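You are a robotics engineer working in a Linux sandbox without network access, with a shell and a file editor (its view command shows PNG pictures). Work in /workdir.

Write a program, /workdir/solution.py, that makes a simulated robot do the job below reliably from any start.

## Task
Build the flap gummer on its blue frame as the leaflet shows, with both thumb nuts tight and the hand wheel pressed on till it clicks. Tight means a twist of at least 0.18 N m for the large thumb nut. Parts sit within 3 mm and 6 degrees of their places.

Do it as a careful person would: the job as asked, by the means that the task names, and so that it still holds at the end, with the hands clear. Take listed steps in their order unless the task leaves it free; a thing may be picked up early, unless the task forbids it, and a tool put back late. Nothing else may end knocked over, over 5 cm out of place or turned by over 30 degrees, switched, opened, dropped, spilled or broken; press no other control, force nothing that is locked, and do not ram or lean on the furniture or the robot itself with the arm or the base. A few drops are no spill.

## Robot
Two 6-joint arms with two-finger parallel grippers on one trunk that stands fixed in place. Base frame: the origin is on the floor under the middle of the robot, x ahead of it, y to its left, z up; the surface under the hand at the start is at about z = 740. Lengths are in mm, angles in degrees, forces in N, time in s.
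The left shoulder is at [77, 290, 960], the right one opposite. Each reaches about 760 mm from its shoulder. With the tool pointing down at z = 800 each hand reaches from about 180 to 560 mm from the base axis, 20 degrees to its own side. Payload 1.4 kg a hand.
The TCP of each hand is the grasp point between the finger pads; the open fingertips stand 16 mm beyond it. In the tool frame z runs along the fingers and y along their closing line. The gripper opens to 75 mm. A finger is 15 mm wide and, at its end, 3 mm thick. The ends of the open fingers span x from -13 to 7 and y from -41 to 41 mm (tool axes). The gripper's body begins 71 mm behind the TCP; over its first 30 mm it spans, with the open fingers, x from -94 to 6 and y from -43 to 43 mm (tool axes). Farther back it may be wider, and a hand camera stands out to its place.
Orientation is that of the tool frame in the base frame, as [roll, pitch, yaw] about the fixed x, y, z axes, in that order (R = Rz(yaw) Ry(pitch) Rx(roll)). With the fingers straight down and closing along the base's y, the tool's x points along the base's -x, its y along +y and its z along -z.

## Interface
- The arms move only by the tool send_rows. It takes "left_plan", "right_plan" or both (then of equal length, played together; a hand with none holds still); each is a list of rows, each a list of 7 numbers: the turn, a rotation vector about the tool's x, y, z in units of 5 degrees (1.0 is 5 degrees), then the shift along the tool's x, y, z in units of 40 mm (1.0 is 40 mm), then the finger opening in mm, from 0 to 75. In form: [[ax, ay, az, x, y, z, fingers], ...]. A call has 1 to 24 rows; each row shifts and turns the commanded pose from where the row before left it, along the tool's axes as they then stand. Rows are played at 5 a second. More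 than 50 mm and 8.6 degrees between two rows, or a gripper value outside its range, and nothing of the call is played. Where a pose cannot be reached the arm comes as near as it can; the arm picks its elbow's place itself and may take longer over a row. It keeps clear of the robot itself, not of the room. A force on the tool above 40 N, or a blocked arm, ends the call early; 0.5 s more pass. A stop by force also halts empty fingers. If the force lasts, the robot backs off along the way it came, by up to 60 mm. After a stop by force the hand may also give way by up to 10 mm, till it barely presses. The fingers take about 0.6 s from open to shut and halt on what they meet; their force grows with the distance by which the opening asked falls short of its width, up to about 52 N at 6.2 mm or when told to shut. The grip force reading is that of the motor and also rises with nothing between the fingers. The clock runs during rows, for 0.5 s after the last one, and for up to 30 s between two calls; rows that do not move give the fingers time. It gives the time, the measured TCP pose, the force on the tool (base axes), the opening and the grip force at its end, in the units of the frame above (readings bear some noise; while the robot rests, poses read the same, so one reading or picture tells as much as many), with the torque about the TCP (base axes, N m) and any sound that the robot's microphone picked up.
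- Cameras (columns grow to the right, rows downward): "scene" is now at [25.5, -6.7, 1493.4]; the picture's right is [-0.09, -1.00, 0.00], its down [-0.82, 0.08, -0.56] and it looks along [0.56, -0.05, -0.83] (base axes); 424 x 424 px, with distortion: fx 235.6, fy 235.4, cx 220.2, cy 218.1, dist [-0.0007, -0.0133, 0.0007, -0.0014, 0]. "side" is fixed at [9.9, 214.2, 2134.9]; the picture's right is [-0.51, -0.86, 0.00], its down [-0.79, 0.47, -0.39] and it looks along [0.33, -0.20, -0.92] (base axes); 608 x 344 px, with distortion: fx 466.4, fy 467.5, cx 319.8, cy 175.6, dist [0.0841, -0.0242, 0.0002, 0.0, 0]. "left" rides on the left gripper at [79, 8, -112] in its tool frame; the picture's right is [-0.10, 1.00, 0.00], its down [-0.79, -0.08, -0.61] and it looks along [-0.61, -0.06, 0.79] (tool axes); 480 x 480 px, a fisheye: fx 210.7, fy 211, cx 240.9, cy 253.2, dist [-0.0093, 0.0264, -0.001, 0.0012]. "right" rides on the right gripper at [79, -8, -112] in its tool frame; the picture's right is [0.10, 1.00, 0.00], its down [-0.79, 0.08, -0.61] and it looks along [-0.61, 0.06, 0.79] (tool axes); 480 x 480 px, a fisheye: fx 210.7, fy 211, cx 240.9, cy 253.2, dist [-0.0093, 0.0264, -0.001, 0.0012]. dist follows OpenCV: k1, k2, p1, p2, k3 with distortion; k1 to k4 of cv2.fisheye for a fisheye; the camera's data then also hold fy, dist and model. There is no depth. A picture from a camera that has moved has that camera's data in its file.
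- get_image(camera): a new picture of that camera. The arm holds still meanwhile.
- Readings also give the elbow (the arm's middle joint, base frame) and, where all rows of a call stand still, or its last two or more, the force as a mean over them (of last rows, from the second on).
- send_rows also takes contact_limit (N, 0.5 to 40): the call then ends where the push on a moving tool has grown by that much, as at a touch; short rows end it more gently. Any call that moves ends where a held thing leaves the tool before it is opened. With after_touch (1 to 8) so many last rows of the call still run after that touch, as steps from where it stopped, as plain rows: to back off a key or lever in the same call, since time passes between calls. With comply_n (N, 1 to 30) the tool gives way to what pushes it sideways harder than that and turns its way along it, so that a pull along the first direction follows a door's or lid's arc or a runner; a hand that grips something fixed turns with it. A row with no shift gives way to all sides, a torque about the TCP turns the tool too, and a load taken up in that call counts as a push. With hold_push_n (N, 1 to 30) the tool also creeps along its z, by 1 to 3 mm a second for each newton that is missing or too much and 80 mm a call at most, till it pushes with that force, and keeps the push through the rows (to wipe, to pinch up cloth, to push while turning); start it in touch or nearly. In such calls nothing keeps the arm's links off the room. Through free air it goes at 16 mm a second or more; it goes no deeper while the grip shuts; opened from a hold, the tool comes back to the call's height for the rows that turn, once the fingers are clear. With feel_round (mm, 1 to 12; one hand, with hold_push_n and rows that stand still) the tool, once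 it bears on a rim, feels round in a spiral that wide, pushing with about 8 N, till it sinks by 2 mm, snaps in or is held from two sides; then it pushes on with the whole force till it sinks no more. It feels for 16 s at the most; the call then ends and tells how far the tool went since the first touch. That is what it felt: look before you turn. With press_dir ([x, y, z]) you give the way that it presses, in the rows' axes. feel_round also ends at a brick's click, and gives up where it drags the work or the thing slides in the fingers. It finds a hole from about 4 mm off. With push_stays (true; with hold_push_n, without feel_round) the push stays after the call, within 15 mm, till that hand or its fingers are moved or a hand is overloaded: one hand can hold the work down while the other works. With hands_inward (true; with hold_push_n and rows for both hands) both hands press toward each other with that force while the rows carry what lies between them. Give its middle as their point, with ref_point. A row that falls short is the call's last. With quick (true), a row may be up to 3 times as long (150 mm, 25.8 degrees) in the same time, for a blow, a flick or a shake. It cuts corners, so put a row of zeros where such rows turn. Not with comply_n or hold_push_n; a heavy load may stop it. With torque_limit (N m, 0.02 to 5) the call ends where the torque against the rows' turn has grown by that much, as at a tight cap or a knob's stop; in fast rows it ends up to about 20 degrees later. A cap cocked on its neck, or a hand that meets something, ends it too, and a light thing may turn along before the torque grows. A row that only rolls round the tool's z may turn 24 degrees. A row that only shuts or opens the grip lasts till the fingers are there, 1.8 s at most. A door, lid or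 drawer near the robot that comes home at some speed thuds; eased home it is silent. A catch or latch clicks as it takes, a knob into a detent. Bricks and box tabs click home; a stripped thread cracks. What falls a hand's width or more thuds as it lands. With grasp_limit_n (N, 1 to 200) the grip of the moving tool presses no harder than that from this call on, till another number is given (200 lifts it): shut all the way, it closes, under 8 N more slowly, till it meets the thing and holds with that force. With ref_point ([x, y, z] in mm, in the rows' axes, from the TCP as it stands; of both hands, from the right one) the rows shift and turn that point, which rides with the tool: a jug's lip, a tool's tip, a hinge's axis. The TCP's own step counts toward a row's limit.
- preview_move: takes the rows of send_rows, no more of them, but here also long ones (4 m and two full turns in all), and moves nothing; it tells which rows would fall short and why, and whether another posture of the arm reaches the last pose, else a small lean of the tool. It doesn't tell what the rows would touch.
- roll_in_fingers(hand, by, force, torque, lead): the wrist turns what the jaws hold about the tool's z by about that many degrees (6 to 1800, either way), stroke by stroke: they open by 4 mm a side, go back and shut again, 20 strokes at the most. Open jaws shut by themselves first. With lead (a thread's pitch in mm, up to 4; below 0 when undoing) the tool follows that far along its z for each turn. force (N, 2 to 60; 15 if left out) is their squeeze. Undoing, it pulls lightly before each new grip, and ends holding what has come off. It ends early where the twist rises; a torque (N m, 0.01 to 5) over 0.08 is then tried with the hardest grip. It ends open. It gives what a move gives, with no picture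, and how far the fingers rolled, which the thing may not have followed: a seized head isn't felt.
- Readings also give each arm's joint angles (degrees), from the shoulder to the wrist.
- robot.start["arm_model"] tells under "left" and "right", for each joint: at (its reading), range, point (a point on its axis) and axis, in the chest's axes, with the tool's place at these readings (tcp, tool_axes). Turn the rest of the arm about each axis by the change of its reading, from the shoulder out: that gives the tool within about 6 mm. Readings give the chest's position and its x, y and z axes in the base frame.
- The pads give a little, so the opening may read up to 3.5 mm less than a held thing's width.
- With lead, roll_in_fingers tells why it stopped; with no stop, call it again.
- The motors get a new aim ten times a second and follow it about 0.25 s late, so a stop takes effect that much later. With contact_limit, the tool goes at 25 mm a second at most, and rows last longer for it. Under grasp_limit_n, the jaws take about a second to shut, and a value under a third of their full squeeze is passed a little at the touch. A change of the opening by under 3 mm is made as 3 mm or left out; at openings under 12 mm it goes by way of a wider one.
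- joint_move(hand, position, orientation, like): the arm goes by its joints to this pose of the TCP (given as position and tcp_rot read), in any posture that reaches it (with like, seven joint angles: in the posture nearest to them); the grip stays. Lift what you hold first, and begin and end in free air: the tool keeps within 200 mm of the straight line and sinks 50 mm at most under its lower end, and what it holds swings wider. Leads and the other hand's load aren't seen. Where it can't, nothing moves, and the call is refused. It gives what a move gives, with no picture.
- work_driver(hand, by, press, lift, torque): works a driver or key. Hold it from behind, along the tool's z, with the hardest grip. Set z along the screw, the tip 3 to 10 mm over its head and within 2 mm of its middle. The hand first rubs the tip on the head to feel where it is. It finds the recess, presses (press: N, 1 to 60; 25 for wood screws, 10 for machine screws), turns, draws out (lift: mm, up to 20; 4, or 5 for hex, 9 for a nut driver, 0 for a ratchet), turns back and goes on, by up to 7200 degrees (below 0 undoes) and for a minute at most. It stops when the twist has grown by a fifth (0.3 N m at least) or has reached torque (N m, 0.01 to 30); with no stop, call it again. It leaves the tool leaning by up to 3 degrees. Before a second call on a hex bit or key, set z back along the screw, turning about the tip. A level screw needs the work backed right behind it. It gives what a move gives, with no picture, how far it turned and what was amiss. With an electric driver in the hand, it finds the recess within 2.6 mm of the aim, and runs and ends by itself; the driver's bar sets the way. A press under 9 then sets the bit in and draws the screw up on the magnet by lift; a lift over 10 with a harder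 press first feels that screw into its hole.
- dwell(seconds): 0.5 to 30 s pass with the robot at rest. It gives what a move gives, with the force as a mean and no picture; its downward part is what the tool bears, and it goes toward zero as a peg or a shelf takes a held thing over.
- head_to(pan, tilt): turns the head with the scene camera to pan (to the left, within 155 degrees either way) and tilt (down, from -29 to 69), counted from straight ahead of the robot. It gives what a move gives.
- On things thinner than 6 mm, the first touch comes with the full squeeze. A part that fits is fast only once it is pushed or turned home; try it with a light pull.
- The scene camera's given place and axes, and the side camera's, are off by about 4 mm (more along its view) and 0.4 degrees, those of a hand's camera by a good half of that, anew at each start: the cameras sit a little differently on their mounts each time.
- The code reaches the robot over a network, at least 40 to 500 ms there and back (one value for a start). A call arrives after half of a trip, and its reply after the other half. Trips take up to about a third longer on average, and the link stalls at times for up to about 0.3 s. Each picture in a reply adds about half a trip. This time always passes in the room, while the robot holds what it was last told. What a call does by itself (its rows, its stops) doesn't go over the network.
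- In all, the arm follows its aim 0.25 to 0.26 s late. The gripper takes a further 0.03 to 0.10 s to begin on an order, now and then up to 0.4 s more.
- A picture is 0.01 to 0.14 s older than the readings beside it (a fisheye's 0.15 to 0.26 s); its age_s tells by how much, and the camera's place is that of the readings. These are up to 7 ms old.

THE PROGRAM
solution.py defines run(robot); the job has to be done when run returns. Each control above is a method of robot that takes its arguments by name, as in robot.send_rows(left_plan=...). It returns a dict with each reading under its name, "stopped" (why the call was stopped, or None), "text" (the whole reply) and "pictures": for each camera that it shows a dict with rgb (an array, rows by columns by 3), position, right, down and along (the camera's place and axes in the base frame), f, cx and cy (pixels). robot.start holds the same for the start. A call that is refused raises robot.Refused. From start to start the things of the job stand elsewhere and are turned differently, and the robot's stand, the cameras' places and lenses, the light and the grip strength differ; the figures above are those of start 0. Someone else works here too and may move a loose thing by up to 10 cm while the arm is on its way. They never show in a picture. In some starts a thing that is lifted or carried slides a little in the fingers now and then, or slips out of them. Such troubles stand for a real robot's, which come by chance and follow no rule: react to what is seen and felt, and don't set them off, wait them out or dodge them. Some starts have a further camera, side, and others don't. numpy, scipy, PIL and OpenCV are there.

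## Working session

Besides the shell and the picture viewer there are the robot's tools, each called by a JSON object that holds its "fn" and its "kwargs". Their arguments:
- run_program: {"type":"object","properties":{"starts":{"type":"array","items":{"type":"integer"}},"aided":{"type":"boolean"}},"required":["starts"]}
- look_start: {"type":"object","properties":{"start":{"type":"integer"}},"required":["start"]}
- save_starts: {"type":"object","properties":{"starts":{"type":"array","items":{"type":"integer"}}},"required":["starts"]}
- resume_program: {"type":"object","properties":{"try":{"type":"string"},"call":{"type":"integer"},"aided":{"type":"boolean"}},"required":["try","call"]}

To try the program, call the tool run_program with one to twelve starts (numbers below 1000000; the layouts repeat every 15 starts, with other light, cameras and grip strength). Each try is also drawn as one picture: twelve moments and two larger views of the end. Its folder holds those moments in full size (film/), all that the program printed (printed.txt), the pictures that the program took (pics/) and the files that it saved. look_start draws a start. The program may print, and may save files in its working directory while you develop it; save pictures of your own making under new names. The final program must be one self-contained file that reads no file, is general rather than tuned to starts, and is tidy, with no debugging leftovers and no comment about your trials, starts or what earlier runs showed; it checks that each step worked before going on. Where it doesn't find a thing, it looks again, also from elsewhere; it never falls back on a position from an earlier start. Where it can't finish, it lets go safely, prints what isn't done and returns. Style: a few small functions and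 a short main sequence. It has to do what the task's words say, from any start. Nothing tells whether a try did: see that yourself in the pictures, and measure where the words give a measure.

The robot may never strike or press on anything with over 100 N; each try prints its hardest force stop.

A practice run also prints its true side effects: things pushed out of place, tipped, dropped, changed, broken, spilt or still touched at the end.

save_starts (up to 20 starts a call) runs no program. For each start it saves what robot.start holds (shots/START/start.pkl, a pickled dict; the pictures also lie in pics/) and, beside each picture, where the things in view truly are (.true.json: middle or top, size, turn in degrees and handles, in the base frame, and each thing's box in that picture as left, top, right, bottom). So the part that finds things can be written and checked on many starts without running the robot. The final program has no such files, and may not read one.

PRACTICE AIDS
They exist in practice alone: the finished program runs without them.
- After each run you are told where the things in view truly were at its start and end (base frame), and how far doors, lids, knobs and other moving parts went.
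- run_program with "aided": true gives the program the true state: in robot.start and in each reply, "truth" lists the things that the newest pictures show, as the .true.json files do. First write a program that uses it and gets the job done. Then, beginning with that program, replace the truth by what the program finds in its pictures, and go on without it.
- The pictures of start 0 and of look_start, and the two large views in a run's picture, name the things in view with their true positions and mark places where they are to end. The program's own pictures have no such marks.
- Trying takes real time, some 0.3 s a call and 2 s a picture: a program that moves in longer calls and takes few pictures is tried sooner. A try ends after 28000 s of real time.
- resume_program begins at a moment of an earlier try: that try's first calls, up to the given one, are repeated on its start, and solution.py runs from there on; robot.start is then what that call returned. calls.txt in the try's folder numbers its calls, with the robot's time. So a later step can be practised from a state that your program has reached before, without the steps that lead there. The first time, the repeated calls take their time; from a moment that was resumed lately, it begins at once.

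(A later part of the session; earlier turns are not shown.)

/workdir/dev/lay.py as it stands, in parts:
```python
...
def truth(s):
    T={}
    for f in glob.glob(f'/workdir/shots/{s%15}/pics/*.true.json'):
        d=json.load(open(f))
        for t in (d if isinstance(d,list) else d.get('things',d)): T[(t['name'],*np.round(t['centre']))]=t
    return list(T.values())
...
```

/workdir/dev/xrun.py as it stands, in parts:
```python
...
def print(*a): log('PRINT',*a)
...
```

```bash
cd /workdir && cat dev/xrun.py dev/x6.py dev/lg.sh dev/show.py dev/mk.sh; df -h /workdir | tail -1; free -m
```

```text
# ======== development wrapper: logging, checkpoints, resume
import pickle,os,time,glob,sys,traceback
np.set_printoptions(precision=1,suppress=True,linewidth=200)
START=int(os.getcwd().split('start')[-1].split('_')[0])
class Proxy:
    def __init__(s,robot): s.r,s.start,s.Refused,s.n,s.t=robot,robot.start,robot.Refused,0,robot.start['time']
    def __getattr__(s,name):
        def call(**k):
            try: r=getattr(s.r,name)(**k)
            except s.Refused as e: log('   REFUSED',name,e);s.n+=1;raise
            s.n+=1;s.t=r.get('time',s.t)
            extra=[l for l in r['text'].split('\n') if not l.startswith(('time','left_','right_','chest','head','right joints','left joints','left camera','right camera','stops so far')) and name!='get_image']
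            if extra: log('   !',name,' | '.join(extra)[:400])
            if r.get('truth') and name=='get_image': s.truth=r['truth']
            dump(('call',s.n,name,{a:b for a,b in k.items()},{a:b for a,b in r.items() if a not in('pictures','truth','text')}))
            return r
        return call
LOG=open('log.txt','w');DUMP=open('dump.pkl','wb');PX=None;GO_ON=False
def log(*a): _print(f'[{PX.n:4d} {PX.t:6.1f}]',*a,file=LOG,flush=True)
_print=print
def print(*a): log('PRINT',*a)
def dump(x): pickle.dump(x,DUMP);DUMP.flush()
def logged(name,show=lambda r,*a,**k:''):
    f=globals()[name]
    def g(*a,**k):
        t0=time.process_time()
        try: r=f(*a,**k)
        except Trouble as e: log(name,'TROUBLE',e);raise
        t0=time.process_time()-t0
        log(name,show(r,*a,**k),f'cpu{t0:.0f}' if t0>5 else '');return r
    globals()[name]=g
NM={'gummer frame':'frame','bearing block':'block','brass gumming roller':'brass roller','red pressure roller':'red roller','paste trough':'trough','wiper bar':'wiper','feed table':'table','guide fence':'fence','cap plate':'cap','rubber buffer':'buffer','large thumb nut':'nut','hand wheel':'wheel'}
def true_rel(kind,where):
    T=getattr(PX,'truth',None)
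    if not isinstance(T,list): return ''
    F=[t for t in T if NM.get(t['name'])=='frame'];c=[t for t in T if NM.get(t['name'])==kind and norm(t['centre']-where[:3,3])<50]
    if not F or not c: return ''
    t=min(c,key=lambda t:norm(t['centre']-where[:3,3]));p=carry(inv(on_bench(*F[0]['centre'][:2],F[0]['yaw'])@shift(0,-.85)),t['centre'])[0]
    return f"TRUE {p[:2]} foot {t['foot_top_z'][0]-740:.0f} tilt {t['tilt']}"
_track=track
def track(work,view,thing,spread,reach=0,guess=None):
    before=thing.pose;f=_track(work,view,thing,spread,reach,guess);h=view.hand
    rel=inv(work.frame.pose)@f.pose
    log('   fit',thing.kind,'%.2f'%f.share,'moved',difference(before,f.pose),('in frame',np.r_[rotvec(alike(thing.kind,rel,np.eye(4))),rel[:3,3]]) if thing.on else 'z %.1f'%(f.pose[2,3]-740),true_rel(thing.kind,f.pose) if thing.on else '')
    dump(('fit',PX.n,h.name,view.joints,h.gap,h.offsets,h.mount,thing.kind,before,f.pose,f.share,np.array(spread),[(t.kind,t.pose) for t in work.besides(thing)]));return f
_look=Hand.look
def look(h):
    v=_look(h);dump(('look',PX.n,h.name,v.joints,h.gap,h.offsets,h.mount));return v
Hand.look=look
_settle=Hand.settle
def settle(h,goal,place,spread,dip=False,tries=6):
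    n=PX.n;_settle(h,goal,place,spread,dip,tries);here=carry(h.pose@inv(goal),place)[0];e=np.r_[rotvec(goal@inv(h.pose)),place-here]
    if dip: J=h.slopes(h.joints,here)[1];e=e-J*e[5]/J[5]
    log('   settle',PX.n-n,'calls, left',e)
Hand.settle=settle
_dip=Hand.dip
def dip(h,place,depth):
    z=h.pose[2,3];_dip(h,place,depth);log('   dip %.1f went %.1f'%(depth,z-h.pose[2,3]),'F',h.reply[h.name+'_force'])
Hand.dip=dip
_grip=Hand.grip
def grip(h,o): _grip(h,o);log('   grip %.0f'%o,'->',h.gap,h.reply[h.name+'_grip_force'],'z %.1f'%(h.pose[2,3]-740),'F',h.reply[h.name+'_force'])
Hand.grip=grip
_glide=Hand.glide
def glide(h,path,*a):
    _glide(h,path,*a)
    if h.lead.any(): log('   push lead',h.lead,'short',path[-1]-h.joints,'off',difference(h.tool_at(path[-1]),h.pose),'gap',h.gap,'F',h.reply[h.name+'_force'],h.reply[h.name+'_wrist_torque'])
Hand.glide=glide
def yawof(p): return np.r_[p[:2,3],np.degrees(np.arctan2(p[1,0],p[0,0]))].round()
def showleg(l): return f"{l.hand.name[0]} w{l.grasp.width} t{np.degrees(np.arccos(-l.grasp.tool[2,2])):.0f} c{l.grasp.cost:.0f} {l.source[:2,3].round()}>{l.target[:2,3].round()} q{l.hand.joints_for(l.target@l.grasp.tool).round()}"
logged('plan',lambda r,w,p,*a:f'{p.kind} {r[0]:.1f} '+' || '.join(map(showleg,r[1])))
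logged('lower',lambda r,h,g,*a:f'off {difference(g,h.pose)}')
logged('choose_site',lambda r,w:f'{yawof(r[0])} > {yawof(r[-1])} {len(r)} way {[p.kind for p in in_the_way(w,r)]}')
logged('best_handle',lambda r,w,p:f'{r[0].name} {r[1][:3,3]} z{r[1][:3,2]} {r[2]} of {len(p)}')
logged('identify',lambda r,t,k,p,*a:f'{k} {p[:2].round()} {r[0]:.2f}')
def things_(r,w,*a):
    dump(('world',PX.n,[(t.kind,t.pose,t.on is w.frame) for t in w.things],w.bench.__dict__,[(h.offsets,h.mount) for h in w.hands]))
    return f'{len(w.things)} missing {[k for k in KINDS if missing(w.things,k)]} offsets {w.hands[0].offsets} {w.hands[1].offsets}'
logged('survey',things_);logged('search',things_)
for n_ in('set_down','mount','enter','drag','take_frame','recover','press_on','screw_on'): logged(n_)
for n_ in('seated','pick'): logged(n_,lambda r,*a:r)
def checkpoint(work,tag):
    r=[h.robot for h in work.hands]
    state=dict(hands=[{k:v for k,v in h.__dict__.items() if k not in('held','reply','robot')} for h in work.hands],tag=tag,n=PX.n,bench=work.bench and work.bench.__dict__,
               things=[(t.kind,t.local,None if t.on is None else 'frame' if t.on is work.frame else t.on.name) for t in work.things],
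               more={k:v for k,v in work.__dict__.items() if k not in('hands','things','frame','bench')})
    import gzip;pickle.dump(state,gzip.open(f'/workdir/data/ck/{START}_{PX.t:.1f}.pkl','wb',1));log('CHECKPOINT',tag)
def restore(robot):
    import gzip;st=pickle.load(gzip.open(max((f for f in glob.glob(f'/workdir/data/ck/{START}_*.pkl') if -.1<PX.t-float(f.split('_')[-1][:-4])<.9),key=os.path.getmtime),'rb'))
    w=Work.__new__(Work);w.hands=[];w.things=[];w.__dict__.update(st['more']);PX.n=st['n'];w.bench=Bench.__new__(Bench);w.bench.__dict__=st['bench']
    for d in st['hands']:
        h=Hand.__new__(Hand);h.__dict__.update(d);h.robot=robot;h.held=None;h.reply=robot.start;w.hands.append(h)
    for k,local,on in st['things']:
        t=Thing(k,local);w.things.append(t);w.frame=w.things[0]
        if on: t.on=w.frame if on=='frame' else w.hands[on=='right']
        if on and on!='frame': t.on.held=t
    return w,st['tag']
def begin(robot):
    global PX
    PX=Proxy(robot)
    if PX.t>0: return restore(PX)
    return Work(PX),None
def stages(robot,steps,limit=1e9):
    """steps: list of 'survey','frame' or indices of STEPS"""
    work,tag=begin(robot);todo=steps[steps.index(tag):] if tag is not None else steps
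    try:
        for step in todo:
            if PX.t>limit: break
            if step!='survey': checkpoint(work,step)
            if step=='survey': survey(work)
            elif step=='frame': bring_frame(work)
            elif callable(globals().get(step)): globals()[step](work)
            else:
                try: deliver(work,*STEPS[step])
                except Trouble as e:
                    if not GO_ON: raise
                    log('GAVE UP',step,e);_print('GAVE UP',step,e)
        else: checkpoint(work,'end');log('ALL DONE')
    except Exception as e: log('END',traceback.format_exc()[-600:] if not isinstance(e,Trouble) else e);_print('END',repr(e)[:200])
    return work
exec(open('/workdir/dev/x5.py').read().split('def run')[0])
_seat=seat_station
def seat_station(work,kind,where,things):
    st=_seat(work,kind,where,things)
    if kind=='wheel':
        for side,h in enumerate(work.hands):
            for i,j in zip(*np.nonzero(np.isfinite(st.costs[side,0]))):
                q=h.joints_for(st.tools[0,i,j]);g=h.give(q,where[:3,3],-34*where[:3,2])
                st.costs[side,0,i,j]+=np.inf if (q+g>HIGHEST).any() or (q+g<LOWEST).any() else norm(g)/5
    return st
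def press_on(work,hand,seat):
    wheel,frame=hand.held,work.frame
    arrive(work, hand, shift(32, 0, 12) @ seat)
    lower(hand, holding(hand, frame.pose @ shift(19) @ seat))
    line_up(work, hand, shift(17) @ seat, False)
    for k in range(6):
        line_up(work, hand, shift(14-2*k) @ seat, False);log('WHEEL',work.in_frame(wheel),hand.reply[hand.name+'_force'])
        if work.in_frame(wheel)[0]<115: break
    for force in (4,8,12,16,20,24,28,32,36):
        out = work.in_frame(wheel)[0] - seat[0, 3]
        hand.lead = hand.give(hand.joints, wheel.place, -force * frame.pose[:3, 0])
        with contextlib.suppress(Trouble): hand.move(holding(hand, frame.pose @ shift(out-2) @ seat), .1, False)
        txt=hand.reply['text'];a=work.in_frame(wheel)
        v=hand.look();see_held(work,v);see_frame(work,v);log('WHEEL',force,a,work.in_frame(wheel))
        if 'click' in txt: break
    hand.lead=np.zeros(6);hand.grip(0)
    let_go(hand, frame, 8, frame.pose[:3, :3] @ [30, 0, 30])
def run(robot):
    global GO_ON,TRIES
    GO_ON,TRIES=True,3
    plans={17:[0,1,3,14,9,11,13],20:[0,1,3,14,15,16],27:[0,1,3,14,4],39:[8,10,12,4,9,11],23:range(8),29:[4,0,1,3,5,6,7],25:[8,9,10,11,15,16,17],21:[15,16,17,4,8,10],16:[4,15,16,17,8,10]}
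    stages(robot,['survey',*plans[START]],620)
#!/bin/bash
# compact log view: lg.sh run from to
awk -v a=${2:-0} -v b=${3:-99999} '{n=substr($0,2,4)+0} n>=a&&n<=b' /workdir/runs/$1/log.txt | grep -v -E "identify|! [a-z_]+ stops so far: [^|]*$" | sed -E "s/\('in frame', array\(/@/; s/\)\)//; s/, +/ /g; s/ +/ /g; s/\[ /[/g; s/ \]/]/g; s/-0\. /0 /g; s/\. / /g; s/\.\]/]/g; s/^\[([0-9]+) [0-9.]+\]/\1/" | cut -c1-${W:-170} | head -${N:-70}
# show.py RUN n... : overlays of the fits at these calls -> /tmp/o.png ; env C=0 no crop, K=kind
from replay import *
import sys,json,os
def looks(run):
    D=calls(run);pics=sorted((f for f in glob.glob(f'/workdir/runs/{run}/pics/*.png') if not os.path.basename(f).startswith('000')),key=lambda f:int(os.path.basename(f).split('_')[0]))
    L=[d for d in D if d[0]=='look'];pics=pics[len(pics)-len(L):] if len(pics)>len(L) else pics
    return D,{l[1]:(l,p) for l,p in zip(L,pics)}
def mkview(l,p,H={}):
    c=json.load(open(p[:-4]+'.json'));c['rgb']=cv2.imread(p)[...,::-1];c.setdefault('f',c.get('fx'));h=fake(l[2],l[6]);h.joints,h.gap,h.offsets=l[3:6];return View(c,h)
if __name__=='__main__':
    D,L=looks(sys.argv[1]);ims=[];size=int(os.environ.get('S',480))
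    for n in map(int,sys.argv[2:]):
        n=max(k for k in L if k<=n);v=mkview(*L[n]);F={d[7]:d for d in D if d[0]=='fit' and d[1]==n and d[7]==os.environ.get('K',d[7])}
        im=overlay(v,[(SHAPES[k],d[9],[Thing(*t) for t in d[12]]) for k,d in F.items()],size/480,os.environ.get('C','1')=='1',size).copy();cv2.putText(im,str(n),(5,20),0,.7,(255,255,0),2);ims.append(im)
    save('/tmp/o.png',grid(ims,int(os.environ.get('G',3))))
#!/bin/bash
# usage: dev/mk.sh [extra files]  -> solution.py = src/*.py + extra
cd /workdir; cat src/[a-y]_*.py "$@" > solution.py; cat src/[a-y]_*.py > dev/S.py; python3 -m py_compile solution.py
/dev/vda        252G  3.5G   78G   5% /
               total        used        free      shared  buff/cache   available
Mem:            3984         307        3720          13         160        3677
Swap:              0           0           0
```

```bash
cd /workdir && N=60 W=190 dev/lg.sh 019_start29 85 140
```

```text
87 settle 3 calls left [-0.4 0.2 0.1 0.3 0.2 1.8]
88 grip 0 -> 23.1 55.5 z 28.0 F [0.2 -0.7 1.2]
88 pick TROUBLE the fingers did not get the wiper
88 PRINT the fingers did not get the wiper; trying again
89 grip 0 -> 23.1 55.2 z 28.0 F [-1.3 -2.1 -0.3]
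90 grip 39 -> 39.0 0.1 z 28.0 F [1.1 0.5 -0.3]
100 search 21 missing [] offsets [-0.4 -0.2 0.3 1.4 -1 -1.4] [-1.3 -0.1 0.3 4.2 -0.7 -1.9] 
100 recover 
100 plan wiper 10.5 r w8.2 t30 c0 [308 146]>[533 -139] q[14 56 -31 -34 30 84] 
107 fit wiper 0.78 moved [0.2 0.7 -0.2 -1.9 6.8 3] z 3.0 
107 fit wiper 0.49 moved [-0.2 5.8 179.8 -4.6 -19.4 -4.9] z -4.9 
109 fit wiper 0.68 moved [0.2 0.1 0 0.1 -0.5 0.6] z 3.6 
113 settle 3 calls left [-0.4 -0.3 -0.1 0.5 -1 1]
114 grip 0 -> 7.5 55.7 z 31.4 F [1.0 1.1 -0.1]
115 pick True 
118 fit wiper 0.62 moved [0.7 1 -0.1 -1 0.2 -0.8] @[1.4 1.3 -0.5 2.4 56.2 134] TRUE [6.3 45.4] foot 131 tilt 2
118 fit frame 0.51 moved [0 0.2 0.2 -2.1 2.6 3.8] z 3.8 
119 lower off [0.6 -0.6 0.1 -1 -2.1 -2.2] 
120 fit wiper 0.64 moved [0.1 0.1 0 -0.2 0 0] @[0.5 0.7 -0.4 -0.2 55.7 112.5] TRUE [1.5 47.1] foot 114 tilt 1
120 fit frame 0.53 moved [0.1 0 0 -0.1 0.3 0.3] z 4.1 
120 settle 0 calls left [-0.5 -0.7 0.4 -0.3 0.1 0]
121 dip 19.1 went 16.0 F [-0.5 -0.3 -1.1]
121 enter 
123 lower off [-0.4 0.1 0.3 1.5 2 1.9] 
124 fit wiper 0.67 moved [0.1 -0.4 0.2 0.6 -0.2 -0.5] @[-0.3 -0.5 0.1 1 50.8 63.2] TRUE [2 44] foot 65 tilt 1
124 fit frame 0.52 moved [0.2 0 0 0.6 -0.7 0.6] z 4.7 
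127 settle 3 calls left [0.5 -0.3 0 -0.4 -0.1 0]
128 dip 13.5 went 9.7 F [-3.3 -0.4 -0.8]
128 enter 
129 lower off [0.1 -0.3 0.1 -2.1 0.4 -1.2] 
130 grip 14 -> 14.4 0.1 z 78.6 F [-1.5 0.5 -0.3]
131 mount 
132 fit frame 0.50 moved [-0.3 -0.2 -0.1 0.8 1.6 -1] z 3.7 
132 fit wiper 0.70 moved [6.6 0.5 -0.1 -2 0.7 -0.8] @[6.6 0.5 -0.1 -2 54 47.7] TRUE [-0.8 45.4] foot 48 tilt 7
132 seated False 
132 PRINT the wiper does not sit at its place; trying again
133 grip 14 -> 14.4 0.0 z 149.7 F [-2.5 0.0 0.0]
134 grip 30 -> 30.3 0.3 z 149.7 F [-3.0 -0.2 -0.9]
```

```bash
cd /workdir && cat dev/replay.py dev/ck.py dev/path.py dev/lay.py; ls start0/pics; ls runs/019_start29 | head -20
```

```text
# reconstruct aims and joints from a run's dump
from off import *
def calls(run):
    f=open(f'/workdir/runs/{run}/dump.pkl','rb');D=[]
    while 1:
        try:D.append(pickle.load(f))
        except EOFError:break
    return D
def joints(r,name):
    h=Hand.__new__(Hand);h.name=name;h.side=1 if name=='left' else -1;h.read(r);return h.joints
def trace(run,name):
    side=1 if name=='left' else -1;cmd=None;out=[]
    for d in calls(run):
        if d[0]!='call' or d[2]=='get_image': continue
        _,n,fn,k,r=d;aims=[]
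        if fn=='joint_move' and k['hand']==name:
            cmd=pose(Rotation.from_euler('xyz',k['orientation'],degrees=True).as_matrix(),k['position']);aims=[inverse(side,cmd)]
        elif fn=='send_rows' and name+'_plan' in k and cmd is not None:
            for row in k[name+'_plan']:
                cmd=cmd@nudge(np.array(row[:6])*[5,5,5,40,40,40]);aims.append(inverse(side,cmd))
        if aims: out.append((n,fn,np.array(aims),joints(r,name),r))
    return out
if __name__=='__main__':
    import sys
    T=trace(sys.argv[1],sys.argv[2]);lo,hi=int(sys.argv[3]),int(sys.argv[4])
    for (_,_,_,q0,_),(n,fn,A,q,r) in zip(T,T[1:]):
        if lo<=n<=hi: print(f'{n:4d} {len(A):2d} lead',(A[-2]-q0) if len(A)>1 else '','moved',q-q0,'rest',A[-1]-q)
from off import *
import gzip
def load_ck(name):
    st=pickle.load(gzip.open(f'/workdir/data/ck/{name}.pkl','rb'))
    w=Work.__new__(Work);w.hands=[];w.things=[];w.__dict__.update(st['more']);w.bench=Bench.__new__(Bench);w.bench.__dict__=st['bench']
    for d in st['hands']:
        h=Hand.__new__(Hand);h.__dict__.update(d);h.held=None;w.hands.append(h)
    for k,local,on in st['things']:
        t=Thing(k,local);w.things.append(t);w.frame=w.things[0]
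        if on: t.on=w.frame
    return w
def yawof(p): return np.r_[p[:2,3],np.degrees(np.arctan2(p[1,0],p[0,0]))].round()
def showleg(l): return f"{l.hand.name[0]} w{l.grasp.width} t{np.degrees(np.arccos(-l.grasp.tool[2,2])):.0f} c{l.grasp.cost:.0f} {l.source[:2,3].round()}>{l.target[:2,3].round()}"
# path.py RUN from to: held part's pose in the frame after each call
from replay import *
import sys
np.set_printoptions(precision=1)
D=calls(sys.argv[1]);lo,hi=int(sys.argv[2]),int(sys.argv[3]);fr=loc=None
for d in D:
    if d[0]=='fit':
        h=fake(d[2],d[6]);h.offsets=d[5]
        if d[7]=='frame': fr=d[9]
        else: loc=inv(h.tool_at(d[3]))@d[9]
    if d[0]=='call' and lo<=d[1]<=hi and d[2]!='get_image':
        r=d[4];q=joints(r,h.name);p=inv(fr)@h.tool_at(q)@loc
        print(d[1],p[:3,3],'z',np.degrees(p[:3,2]),'F',np.array(r[h.name+'_force'])@fr[:3,:3],'q',q,r['stopped'] and 'STOP' or '')
from off import *
import json
def truth(s):
    T={}
    for f in glob.glob(f'/workdir/shots/{s%15}/pics/*.true.json'):
        d=json.load(open(f))
        for t in (d if isinstance(d,list) else d.get('things',d)): T[(t['name'],*np.round(t['centre']))]=t
    return list(T.values())
if __name__=='__main__':
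  for s in range(15):
    T=truth(s);f=[t for t in T if t['name']=='gummer frame'][0];c=np.array(f['centre'])
    print(s,c[:2],f['yaw'],'dL %.0f dR %.0f'%(norm(c[:2]-[60,300]),norm(c[:2]-[60,-300])),len(T),sorted({t['name'] for t in T}-set(NM)))
000_left.json
000_left.png
000_right.json
000_right.png
000_scene.json
000_scene.png
000_side.json
000_side.png
calls.txt
dump.pkl
film
film.png
log.txt
pics
printed.txt
solution.py
```

```bash
cd /workdir && N=40 W=190 dev/lg.sh 019_start23 240 275; grep -h "fit wiper" runs/019_start*/log.txt | grep -E "foot (4[0-9]|5[0-2]) " | cut -c1-200 | head -20; tail -30 runs/019_start23/printed.txt | cut -c1-250
```

```text
243 fit wiper 0.71 moved [-0.3 0.6 -0.2 -8.4 3.5 3.7] z 3.7 
243 fit wiper 0.43 moved [0.2 0.9 179.9 14.9 -22.3 -2] z -2.0 
245 fit wiper 0.64 moved [-0.2 -0.1 -0.1 -0.1 -0.9 0.9] z 4.6 
247 settle 1 calls left [-0.3 -0.5 -0.6 1.1 -0.1 0.3]
248 grip 0 -> 7.5 60.4 z 31.0 F [-1.9 -2.0 0.4]
249 pick True 
252 fit wiper 0.63 moved [0.6 0.2 -0.2 -0.3 0 -0.6] @[0.7 0.4 -0.6 2.6 56.1 132.6] TRUE [2.4 49.8] foot 132 tilt 0
252 fit frame 0.57 moved [0.4 0.6 0 -1.6 -1.1 1.9] z 4.0 
253 lower off [0.1 -0.1 0.3 3.6 -1.4 0.4] 
254 fit wiper 0.59 moved [0.1 0.2 -0.1 -0.3 0.1 0.1] @[-0.1 0.4 -0.4 2.1 54.8 107.4] TRUE [2.1 45.8] foot 109 tilt 0
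254 fit frame 0.55 moved [0.1 0.1 0.2 -0.1 0.7 0.1] z 4.1 
258 settle 4 calls left [-1.1 -0.7 -0.4 0.5 -0.2 0]
259 fit wiper 0.66 moved [-0.2 0 0 0.2 0 0.2] @[-0.1 1.4 0.4 -0.4 54 109.3] TRUE [-0.9 45] foot 109 tilt 1
259 fit frame 0.56 moved [0.3 -0.1 -0.1 1.3 1.2 0.1] z 4.2 
261 settle 2 calls left [-0.6 -0.8 -0.3 0.2 0.6 0]
262 dip 15.1 went 10.2 F [0.8 0.2 -0.6]
262 enter 
264 lower off [0.3 -0.3 -0.1 -2 -2 -3.1] 
265 fit wiper 0.62 moved [0.1 0.1 0 -0.1 0 -0.2] @[0.5 0.3 -0.1 0.2 55.5 69.6] TRUE [1.3 47.9] foot 72 tilt 0
265 fit frame 0.56 moved [-0.3 -0.1 0 -0.8 -0.5 0.3] z 4.6 
267 settle 2 calls left [-0.7 -0.5 0.2 -0.5 0 0]
268 dip 21.7 went 21.4 F [-2.3 -0.9 -1.8]
268 enter 
269 lower off [0.2 -0.4 -0.1 -2.3 -0.3 -2.7] 
270 grip 14 -> 14.5 0.1 z 78.0 F [0.4 0.4 0.6]
271 mount 
272 fit frame 0.59 moved [0.1 0 0 1.5 -0.2 -1.2] z 3.4 
272 fit wiper 0.56 moved [6.1 0.5 -0.1 0.5 0.3 -1.1] @[6.1 0.5 -0.1 0.5 53.6 47.4] TRUE [1.1 44.9] foot 48 tilt 7
272 seated False 
272 PRINT the wiper does not sit at its place; trying again
273 grip 14 -> 14.5 0.0 z 149.4 F [-2.6 -1.3 -0.6]
274 grip 30 -> 30.4 0.1 z 149.5 F [-3.9 -1.6 -1.1]
[ 272  487.7]    fit wiper 0.56 moved [ 6.1  0.5 -0.1  0.5  0.3 -1.1] ('in frame', array([ 6.1,  0.5, -0.1,  0.5, 53.6, 47.4])) TRUE [ 1.1 44.9] foot 48 tilt 7
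[ 132  267.6]    fit wiper 0.70 moved [ 6.6  0.5 -0.1 -2.   0.7 -0.8] ('in frame', array([ 6.6,  0.5, -0.1, -2. , 54. , 47.7])) TRUE [-0.8 45.4] foot 48 tilt 7
GAVE UP 4 the wiper is out of reach
```

```bash
cd /workdir && ls /workdir /workdir/data | head -60; ls runs/019_start23/film
```

```text
/workdir:
__pycache__
data
dev
pics
py
runs
shots
solution.py
src
start0
v

/workdir/data:
bench15.pkl
bench16.pkl
bench17.pkl
bench19.pkl
bench20.pkl
bench22.pkl
bench24.pkl
bench26.pkl
bench27.pkl
bench29.pkl
ck
frame3.pkl
long1.pkl
patched15.pkl
patched16.pkl
patched17.pkl
patched19.pkl
patched20.pkl
patched24.pkl
patched29.pkl
pinned15.pkl
pinned17.pkl
pinned19.pkl
scene1.pkl
truecal15.pkl
truecal16.pkl
truecal17.pkl
truecal19.pkl
truecal20.pkl
truecal22.pkl
truecal24.pkl
truecal26.pkl
truecal27.pkl
truecal29.pkl
world15.pkl
world16.pkl
world17.pkl
world19.pkl
world20.pkl
world22.pkl
world24.pkl
world26.pkl
world27.pkl
world29.pkl
00_0s.png
01_25s.png
02_52s.png
03_83s.png
04_118s.png
05_189s.png
06_257s.png
07_319s.png
08_402s.png
09_497s.png
10_613s.png
11_782s.png
```

```bash
cd /workdir && C=0 S=700 G=2 ./py dev/show.py 019_start23 265 272 && ./py -c "
from lay import *
for s in (8,14,3):
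    print([t for t in truth(s) if 'wiper' in t['name']])
"
```

```text
[{'name': 'wiper bar', 'centre': [249.0, 309.0, 751.0], 'size': [200.0, 24.0, 22.0], 'yaw': -114.0, 'tilt': 0, 'foot_top_z': [740.0, 762.0], 'box': [301, 79, 405, 143]}]
[{'name': 'wiper bar', 'centre': [305.0, 149.0, 751.0], 'size': [200.0, 24.0, 22.0], 'yaw': -97.0, 'tilt': 0, 'foot_top_z': [740.0, 762.0], 'box': [284, 162, 389, 191]}]
[{'name': 'wiper bar', 'centre': [316.0, 328.0, 751.0], 'size': [200.0, 24.0, 22.0], 'yaw': -76.0, 'tilt': 0, 'foot_top_z': [740.0, 762.0], 'box': [148, 171, 251, 221]}]
```

View /tmp/o.png

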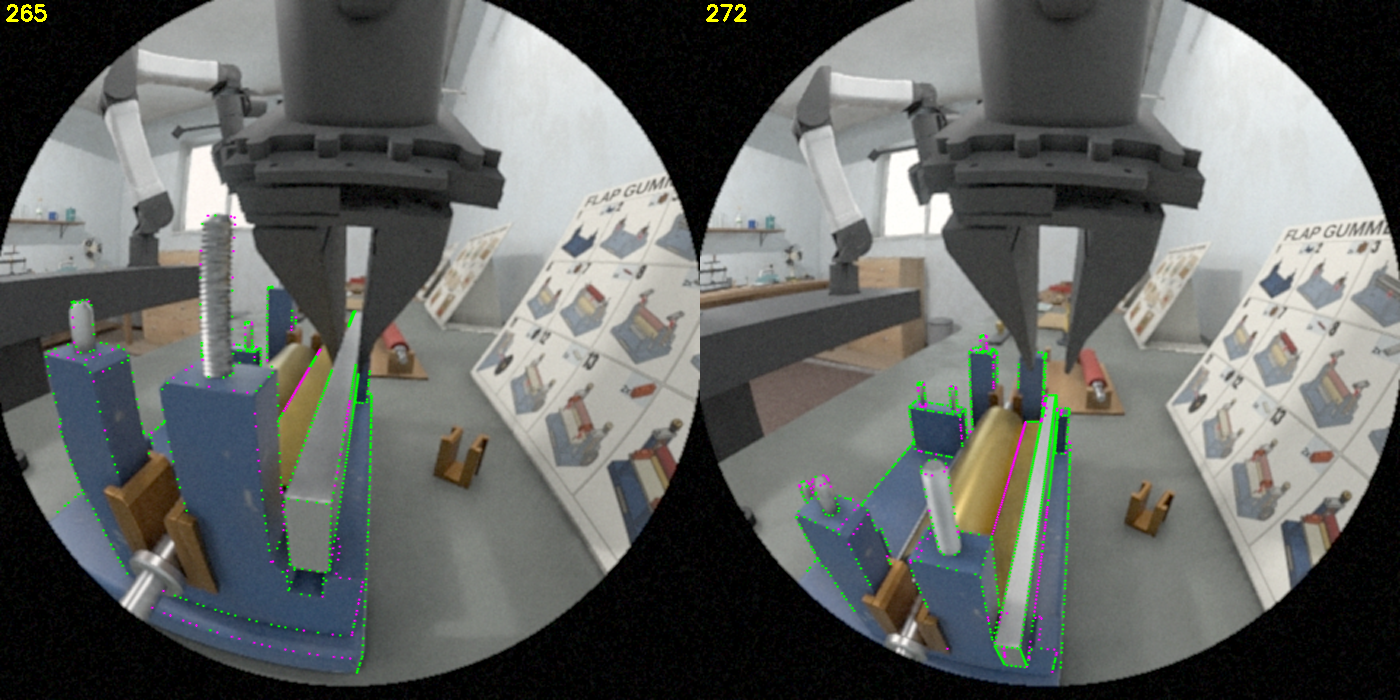

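```bash
cd /workdir && N=14 W=170 dev/lg.sh 019_start29 70 88; echo; grep -h -E "TROUBLE|GAVE|seated False" runs/019_start{16,21,23,29}/log.txt | cut -c1-120
```

```text
78 survey 21 missing [] offsets [-0.4 -0.2 0.3 1.4 -1 -1.4] [-1.3 -0.1 0.3 4.2 -0.7 -1.9] cpu37
78 CHECKPOINT 4
78 plan wiper 10.5 r w8.2 t30 c0 [303 145]>[533 -139] q[14 56 -31 -34 30 84] 
81 fit wiper 0.78 moved [0.1 0.9 -0.1 -4.1 3.8 2.9] z 2.9 
81 fit wiper 0.25 moved [0.3 -0.1 179.9 -8.6 3.7 1.6] z 1.6 
83 fit wiper 0.70 moved [-0.7 0.4 0 -0.2 -1.3 -0.6] z 2.2 
87 settle 3 calls left [-0.4 0.2 0.1 0.3 0.2 1.8]
88 grip 0 -> 23.1 55.5 z 28.0 F [0.2 -0.7 1.2]
88 pick TROUBLE the fingers did not get the wiper
88 PRINT the fingers did not get the wiper; trying again

[ 111  230.6] pick TROUBLE the wiper is not where it was
[ 198  378.2] enter TROUBLE the wiper does not go in
[ 198  378.2] mount TROUBLE the wiper does not go in
[ 214  410.3] pick TROUBLE the fingers did not get the wiper
[ 223  425.6] GAVE UP 4 the wiper could not be fitted
[ 223  425.6] GAVE UP 15 the table is out of reach
[ 273  508.4] mount TROUBLE the fence sticks on its way down
[ 350  636.0] enter TROUBLE the fence does not go in
[ 350  636.0] mount TROUBLE the fence does not go in
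[ 399  715.7] mount TROUBLE the fence sticks on its way down
[ 408  734.9] GAVE UP 16 the fence could not be fitted
[ 166  328.9] GAVE UP 4 the wiper is out of reach
[ 277  501.7] seated False 
[ 272  487.7] seated False 
[ 417  781.8] GAVE UP 4 the wiper is out of reach
[  88  177.6] pick TROUBLE the fingers did not get the wiper
[ 132  267.6] seated False 
[ 393  805.1] GAVE UP 4 the wiper could not be fitted
```

```bash
cd /workdir && N=75 W=170 dev/lg.sh 019_start16 70 190
```

```text
102 survey 19 missing ['brass roller'] offsets [0.5 0 -0.2 1.2 -0.2 -1.6] [-0.1 -0.3 -0.2 0.6 -0.8 0.3] cpu66
102 CHECKPOINT 4
102 plan wiper 18.9 l w8.2 t30 c0 [352 170]>[531 -44] q[-25 69 -44 -37 -28 115] 
109 fit wiper 0.82 moved [-0.7 0 0.4 -5 -2.2 -0.3] z -0.3 
109 fit wiper 0.23 moved [0.1 -0.6 -179.6 -5.5 -2.3 -0.5] z -0.5 
111 fit wiper 0.02 moved [0 0 -1.7 0 -0.4 0.1] z -0.1 
111 pick TROUBLE the wiper is not where it was
111 PRINT the wiper is not where it was; trying again
112 grip 24 -> 24.0 0.0 z 43.9 F [-1.8 1.8 0.1]
113 grip 40 -> 40.0 0.0 z 43.8 F [-0.8 0.1 -0.6]
120 search 19 missing ['brass roller'] offsets [0.5 0 -0.2 1.2 -0.2 -1.6] [-0.1 -0.3 -0.2 0.6 -0.8 0.3] 
120 recover 
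120 plan wiper 19.0 l w8.2 t30 c0 [327 90]>[531 -44] q[-25 69 -44 -37 -28 115] 
123 fit wiper 0.59 moved [-1.7 0 0.3 -5.6 -3.3 -1.4] z -1.4 
123 fit wiper 0.42 moved [-0.3 0.1 -179.7 -5.3 -28.6 -1.3] z -1.3 
125 fit wiper 0.42 moved [-0.2 0.1 0.2 0.4 1.2 -1.7] z -3.1 
126 settle 0 calls left [0.1 0.2 0.2 0.1 1.4 -0.4]
127 grip 0 -> 7.5 56.7 z 27.7 F [-1.6 1.8 0.4]
128 pick True 
132 fit wiper 0.84 moved [-1 -1.3 0.3 -0.2 -0.4 -2.8] @[-2.2 -0.8 0.4 -2.9 51.1 137.4] TRUE [-6 43.5] foot 134 tilt 2
132 fit frame 0.44 moved [-0.3 0.6 0.5 1.7 -1.6 4.6] z 4.6 
133 lower off [-0.5 0.4 -0.3 0.9 0.9 1.6] 
134 fit wiper 0.84 moved [-0.3 1.2 -0.1 -0.2 -0.2 -1.1] @[0.3 1.6 -0.1 -2 54.4 108] TRUE [-0.1 45] foot 112 tilt 1
134 fit frame 0.47 moved [0 0 -0.2 -1.3 1.8 -1] z 3.6 
135 settle 1 calls left [1.2 -0.9 -0.1 0 -0.1 0]
136 dip 16.0 went 1.5 F [1.1 0.9 3.0]
137 lower off [-0.7 -0.1 -0.4 -1.5 2.8 1.4] 
138 fit wiper 0.82 moved [-0.2 0.4 0 0.2 0 -0.4] @[0.7 0.3 0 0.8 56.6 107.7] TRUE [0.6 49] foot 109 tilt 2
138 fit frame 0.48 moved [0 -0.1 0 -0.1 -0.4 0] z 3.6 
142 settle 4 calls left [0.5 -0.4 0 1.1 -1 0]
143 fit wiper 0.84 moved [0 0.4 0 -0.1 0 -0.3] @[0 1.1 0 0.5 53.8 106.2] TRUE [-0.1 45.9] foot 108 tilt 2
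143 fit frame 0.52 moved [-0.1 0 0.2 0.5 -0.6 0.3] z 3.8 
144 settle 1 calls left [1 -0.2 0.2 0 0 0]
145 dip 15.9 went 3.5 F [1.6 -0.4 2.8]
146 lower off [0 0 -0.1 -0.6 0.2 -2.4] 
147 fit wiper 0.81 moved [0.1 -0.5 0 -0.2 0 0.2] @[0.1 -0.5 0.1 1.5 53.5 112] TRUE [2.9 45.2] foot 112 tilt 2
147 fit frame 0.51 moved [0.1 0.3 -0.3 -1.5 0.8 0.4] z 4.2 
148 settle 1 calls left [-0.5 -0.2 0 -0.2 0.1 0]
149 fit wiper 0.83 moved [0 0.5 -0.1 0.1 -0.1 -0.4] @[-0.9 0.4 -0.1 0 51 113.9] TRUE [0.1 43] foot 117 tilt 1
149 fit frame 0.48 moved [-0.1 -0.3 0 0 0.2 -0.6] z 3.6 
151 settle 2 calls left [0.5 -0.6 0.1 -0.1 0.4 0]
152 dip 22.8 went 4.1 F [-8.4 2.7 -1.0]
153 lower off [-0.8 -0.5 -0.5 -3.4 2 3] 
154 fit wiper 0.80 moved [-0.1 -0.4 0.1 -0.2 0 0.1] @[0.8 -0.9 0.2 1.6 55.9 105.9] TRUE [1.7 48.1] foot 104 tilt 3
154 fit frame 0.48 moved [-0.1 0 0.2 -0.2 0.1 1.1] z 4.7 
158 settle 4 calls left [-0.2 -1.9 0.2 4.1 -0.8 0]
159 fit wiper 0.82 moved [0.1 0.2 0 0.3 0 -0] @[0.6 0.6 -0.2 -1.2 55 117.4] TRUE [-1.3 47.9] foot 120 tilt 2
159 fit frame 0.47 moved [0 0 0.1 0.1 -1.3 0.1] z 4.8 
163 settle 4 calls left [0.1 -0.1 0.1 -1.3 0.6 0]
164 dip 14.8 went 3.9 F [4.2 -1.4 3.4]
165 lower off [-0.4 -0.3 -0.2 -3.4 1.4 4] 
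166 fit wiper 0.80 moved [-0.1 -0.2 0 0.1 0 -0] @[0.4 -0.5 0 1.3 55 104.8] TRUE [0.9 46] foot 107 tilt 3
166 fit frame 0.48 moved [0.2 0 -0.1 0.1 1.6 -1.9] z 3.0 
170 settle 4 calls left [-0.5 -2.1 0 2.9 -1.4 0]
171 fit wiper 0.80 moved [0 0 0 0.2 0 -0.1] @[-0.3 0.7 -0.1 -0.3 53.6 128.6] TRUE [-1.2 46.9] foot 130 tilt 1
171 fit frame 0.46 moved [-0.1 -0.3 0.3 1.4 -1.4 1.2] z 4.2 
174 settle 3 calls left [0 -1.8 0.3 0.1 -0.5 0]
175 dip 46.8 went 33.5 F [0.7 -1.2 -0.5]
176 lower off [0.8 0.3 0.4 1.8 -3.7 -2.5] 
177 fit wiper 0.81 moved [0.1 0.5 -0.1 -0.2 0 -0.1] @[-0.8 0.8 0 -0.7 49 112.9] TRUE [-0.9 41.9] foot 115 tilt 2
177 fit frame 0.46 moved [0.1 0.2 -0.2 0 0.2 0.4] z 4.6 
178 settle 1 calls left [0.1 -0.5 -0.2 0.3 -0.1 0]
179 fit wiper 0.82 moved [0 -0.2 0 -0.1 0 -0.1] @[-1 0.5 0.2 -1.1 49.6 118.2] TRUE [-0.9 41.9] foot 122 tilt 2
179 fit frame 0.45 moved [0 0 0 -0.1 0.3 -1.3] z 3.3 
179 settle 0 calls left [-0.2 -0.6 -0.2 0.2 -0.1 0]
180 dip 26.4 went 14.7 F [6.2 -3.1 3.3]
181 lower off [-0.2 0.1 0 -2 0.4 4.9] 
182 fit wiper 0.81 moved [0 -0.1 0 0 0 0.1] @[0.2 -0.1 0 -0.6 53.9 104.9] TRUE [-0.1 45.9] foot 105 tilt 2
182 fit frame 0.49 moved [0 0 0 -0.5 0.5 0.2] z 3.6 
184 settle 2 calls left [-0.7 -0.2 0 0.4 0.1 0]
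185 dip 13.8 went 4.2 F [-1.9 0.0 -0.7]
186 lower off [1.4 0.5 0.9 7.6 -4 -9.2] 
187 fit wiper 0.81 moved [0 0 0 -0.2 0 -0.2] @[-1.6 0.5 -0.1 -2.6 48.1 121.5] TRUE [-1.8 40.8] foot 124 tilt 1
187 fit frame 0.47 moved [0 0.2 -0.1 -1 -0.1 -0] z 3.6 
```

```bash
cd /workdir && ./py dev/replay.py 019_start16 left 131 186 | cut -c1-170
```

```text
 131  1 lead  moved [ 0.02 -0.4  -1.2  -0.3  -0.02 -0.01] rest [ 0.18  1.16 -2.74  1.52 -0.87 -0.3 ]
 133  9 lead [ 1.45  1.13  5.97 -5.44 -4.07 -1.15] moved [ 0.96  0.59  5.1  -3.8  -2.6  -0.41] rest [ 0.02 -1.07  0.28 -0.87 -0.45 -0.18]
 135  4 lead [ 0.02 -0.61 -0.4  -0.42  0.28 -0.11] moved [ 0.03 -0.02  0.   -0.02  0.13  0.03] rest [-0.01 -0.59 -0.4  -0.4  -0.67 -0.14]
 136 11 lead [ 0.02  2.35 -0.39 -0.36 -0.78 -0.11] moved [-0.1   0.33 -0.3   0.12 -0.06  0.  ] rest [ 0.12  0.66 -0.09 -0.48 -0.72 -0.11]
 137  6 lead [-0.69 -2.06 -2.48  2.01  1.7  -0.11] moved [-0.32 -0.2  -0.6   1.75  1.39  0.03] rest [ 0.1  -0.5  -0.97 -0.76 -0.57 -0.14]
 139  4 lead [ 0.04 -0.58 -0.57 -2.73 -0.69 -0.1 ] moved [ 0.03  0.01  0.2  -2.35 -0.03 -0.05] rest [ 0.01 -0.59 -0.77  0.5  -0.66 -0.06]
 140  4 lead [ 0.04 -0.58 -0.57  1.48 -0.69 -0.1 ] moved [ 0.02 -0.    0.    0.68 -0.02  0.03] rest [ 0.03 -0.58 -0.57  0.03 -0.67 -0.13]
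 141  4 lead [ 0.04 -0.58 -0.57  1.02 -0.69 -0.1 ] moved [-0.   -0.06  0.   -0.06  0.    0.01] rest [ 0.05 -0.52 -0.57  0.18 -0.69 -0.11]
 142  4 lead [ 0.04 -0.58 -0.57  1.34 -0.69 -0.1 ] moved [ 0.04  0.06  0.2   0.57 -0.01 -0.01] rest [ 0.   -0.64 -0.77 -0.28 -0.69 -0.1 ]
 144  4 lead [ 0.04 -0.58 -0.57 -1.55 -0.69 -0.1 ] moved [-0.   -0.2  -0.13 -0.29  0.03 -0.05] rest [ 0.04 -0.38 -0.44 -0.29 -0.72 -0.05]
 145 11 lead [ 0.04  2.32 -0.56 -0.14 -0.7  -0.11] moved [-0.07  1.04 -1.25  0.32 -0.05  0.09] rest [ 0.12 -0.03  0.68 -0.46 -0.65 -0.2 ]
 146  6 lead [-0.58  0.83 -3.68  3.26  1.43  0.72] moved [-0.08 -0.2  -1.73  2.61  1.13  0.17] rest [-0.06 -0.27 -0.81 -0.38 -0.65 -0.06]
 148  4 lead [ 0.01 -0.49 -0.64 -1.9  -2.15 -1.22] moved [-0.01 -0.18  0.1  -0.75 -0.42 -0.46] rest [ 0.02 -0.31 -0.74 -0.21 -0.77 -0.13]
 150  4 lead [ 0.01 -0.49 -0.64 -0.24 -1.94 -0.1 ] moved [ 0.03 -0.05  0.   -0.    0.    0.07] rest [-0.02 -0.44 -0.64 -0.24 -0.95 -0.17]
 151  4 lead [ 0.01 -0.49 -0.64 -0.24 -2.31 -0.1 ] moved [-0.    0.11 -0.2   0.1  -0.44 -0.01] rest [ 0.02 -0.6  -0.44 -0.34 -0.75 -0.09]
 152 13 lead [ 0.01  3.24 -0.63 -0.16 -0.8  -0.11] moved [ 0.04  1.74 -2.5   0.68  0.05 -0.05] rest [-0.02  0.07  1.87 -0.85 -0.85 -0.06]
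 153  5 lead [-0.78 -2.98  2.51  0.81  1.07  0.84] moved [-0.29 -0.55  1.6   0.92  0.92  0.32] rest [-0.01 -0.99 -0.33 -1.04 -0.95 -0.12]
 155  4 lead [ 0.   -0.64 -0.55 -2.36 -2.58 -0.11] moved [ 0.06 -0.1   0.8  -2.   -0.64 -0.01] rest [-0.05 -0.54 -1.35  0.41 -0.9  -0.1 ]
 156  4 lead [ 0.   -0.64 -0.55  0.97 -2.18 -0.11] moved [ 0.13 -0.01 -3.45  1.38 -0.38 -0.14] rest [-0.13 -0.63  2.9  -1.18 -0.74  0.03]
 157  4 lead [ 0.   -0.64 -0.55  1.68 -2.17 -0.11] moved [-0.03 -0.02 -1.15  1.65 -0.49  0.08] rest [ 0.03 -0.62  0.6  -0.74 -0.67 -0.19]
 158  4 lead [ 0.   -0.64 -0.55  0.75  0.51 -0.1 ] moved [-0.12  0.07  1.77  0.29  0.32  0.06] rest [ 0.12 -0.72 -2.32 -0.31 -0.76 -0.17]
 160  4 lead [ 0.   -0.64 -0.55 -2.73  0.7  -0.11] moved [-0.02  0.24  1.83 -1.85  0.37 -0.05] rest [ 0.03 -0.89 -2.38 -0.01 -0.62 -0.05]
 161  4 lead [ 0.   -0.64 -0.55 -1.86  0.52 -0.11] moved [ 0.02  0.02 -0.8  -0.97  0.19 -0.1 ] rest [-0.02 -0.66  0.25 -0.12 -0.67 -0.  ]
 162  4 lead [ 0.   -0.64 -0.55  1.39 -0.71  0.84] moved [-0.04 -0.01 -0.65  1.58  0.02  0.32] rest [ 0.05 -0.63  0.1  -0.96 -0.73 -0.11]
 163  4 lead [ 0.   -0.64 -0.55 -1.63 -0.7  -0.11] moved [-0.01  0.01  1.15 -1.48  0.06 -0.05] rest [ 0.02 -0.65 -1.7   0.62 -0.76 -0.06]
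 164 11 lead [ 0.    2.47 -0.54 -0.19 -0.71 -0.12] moved [ 0.03  1.6  -2.3   0.9  -0.04 -0.37] rest [-0.03 -0.77  1.76 -1.09 -0.67  0.26]
 165  6 lead [ 0.   -4.59  3.86 -1.49  0.5   0.96] moved [ 0.02 -2.4   4.2  -1.    0.37  0.36] rest [-0.02 -0.56 -1.7   0.28 -0.9  -0.04]
 167  4 lead [ 0.   -0.61 -0.79 -1.08 -2.23 -0.09] moved [ 0.09 -0.09 -1.04 -0.03 -0.63  0.09] rest [-0.09 -0.52  0.25 -0.28 -0.65 -0.18]
 168  4 lead [ 0.   -0.61 -0.79  1.33 -0.74 -1.18] moved [ 0.02 -0.21 -2.36  1.23  0.04 -0.3 ] rest [-0.02 -0.41  1.57 -0.8  -0.77 -0.22]
 169  4 lead [ 0.   -0.62 -0.79  1.43 -1.93 -0.12] moved [ 0.02 -0.25 -1.5   1.2  -0.26  0.01] rest [-0.01 -0.37  0.71 -0.54 -0.77 -0.14]
 170  4 lead [ 0.   -0.62 -0.79  1.28 -0.74 -0.12] moved [ 0.    0.25  1.    1.   -0.02  0.  ] rest [ 0.   -0.86 -1.79 -0.49 -0.73 -0.12]
 172  4 lead [ 0.   -0.62 -0.79 -2.29  0.49 -0.12] moved [ 0.    0.01 -0.35 -1.21  0.28 -0.04] rest [-0.   -0.63 -0.44 -0.31 -0.7  -0.08]
 173  4 lead [ 0.   -0.62 -0.79  0.87 -0.73 -0.12] moved [ 0.07 -0.41 -2.91  1.27 -0.   -0.08] rest [-0.07 -0.21  2.12 -1.17 -0.72 -0.04]
 174  4 lead [ 0.   -0.62 -0.79  1.49 -1.96 -0.12] moved [ 0.02  0.44  0.69  0.87 -0.2   0.03] rest [-0.01 -1.06 -1.48 -0.15 -0.83 -0.15]
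 175 20 lead [ 0.    5.76 -0.78 -0.34 -0.77 -0.14] moved [-0.06  3.86 -0.63 -0.23 -0.    0.08] rest [ 0.06  0.3  -0.15 -0.11 -0.77 -0.22]
 176  5 lead [-0.67 -5.78  6.29 -4.98  1.06  1.  ] moved [-0.07 -3.17  4.8  -3.62  0.82  0.31] rest [-0.11 -1.    0.45 -0.38 -0.73 -0.02]
 178  4 lead [-0.03 -0.73 -0.55  0.92 -0.74 -0.09] moved [ 0.03 -0.15 -1.    1.12 -0.1  -0.01] rest [-0.06 -0.59  0.45 -1.16 -0.64 -0.08]
 180 14 lead [-0.03  3.69 -0.54 -0.58 -0.75 -0.1 ] moved [ 0.07  1.72 -0.12 -0.8  -0.22 -0.09] rest [-0.1   0.22 -0.43  0.22 -0.53 -0.01]
 181  5 lead [-0.68 -4.15  2.69  0.3   0.49 -0.1 ] moved [-0.17 -1.72  3.22 -1.    0.14 -0.07] rest [ 0.02 -0.67 -1.88  0.53 -0.63 -0.03]
 183  4 lead [-0.01 -0.71 -0.79 -0.39  0.88 -0.1 ] moved [ 0.01  0.12 -0.3   0.    0.64  0.02] rest [-0.02 -0.83 -0.49 -0.39 -0.79 -0.11]
 184  4 lead [-0.01 -0.71 -0.79  1.13 -0.73 -0.1 ] moved [-0.06 -0.3  -0.1   0.5  -0.    0.01] rest [ 0.04 -0.41 -0.69 -0.46 -0.72 -0.11]
 185 11 lead [-0.01  2.4  -0.78 -0.36 -0.73 -0.1 ] moved [ 0.04  0.17  0.53 -0.23 -0.04 -0.03] rest [-0.05  0.49 -1.31 -0.14 -0.68 -0.08]
 186  6 lead [-0.01 -2.6  -2.74  1.18 -2.28 -0.1 ] moved [-0.05 -0.17 -3.29  1.18 -0.5   0.06] rest [ 0.04 -0.7   1.59 -1.05 -0.79 -0.16]
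```

```bash
cd /workdir && C=0 S=600 G=3 ./py dev/show.py 019_start16 111 138 147
```

```text
(no output)
```

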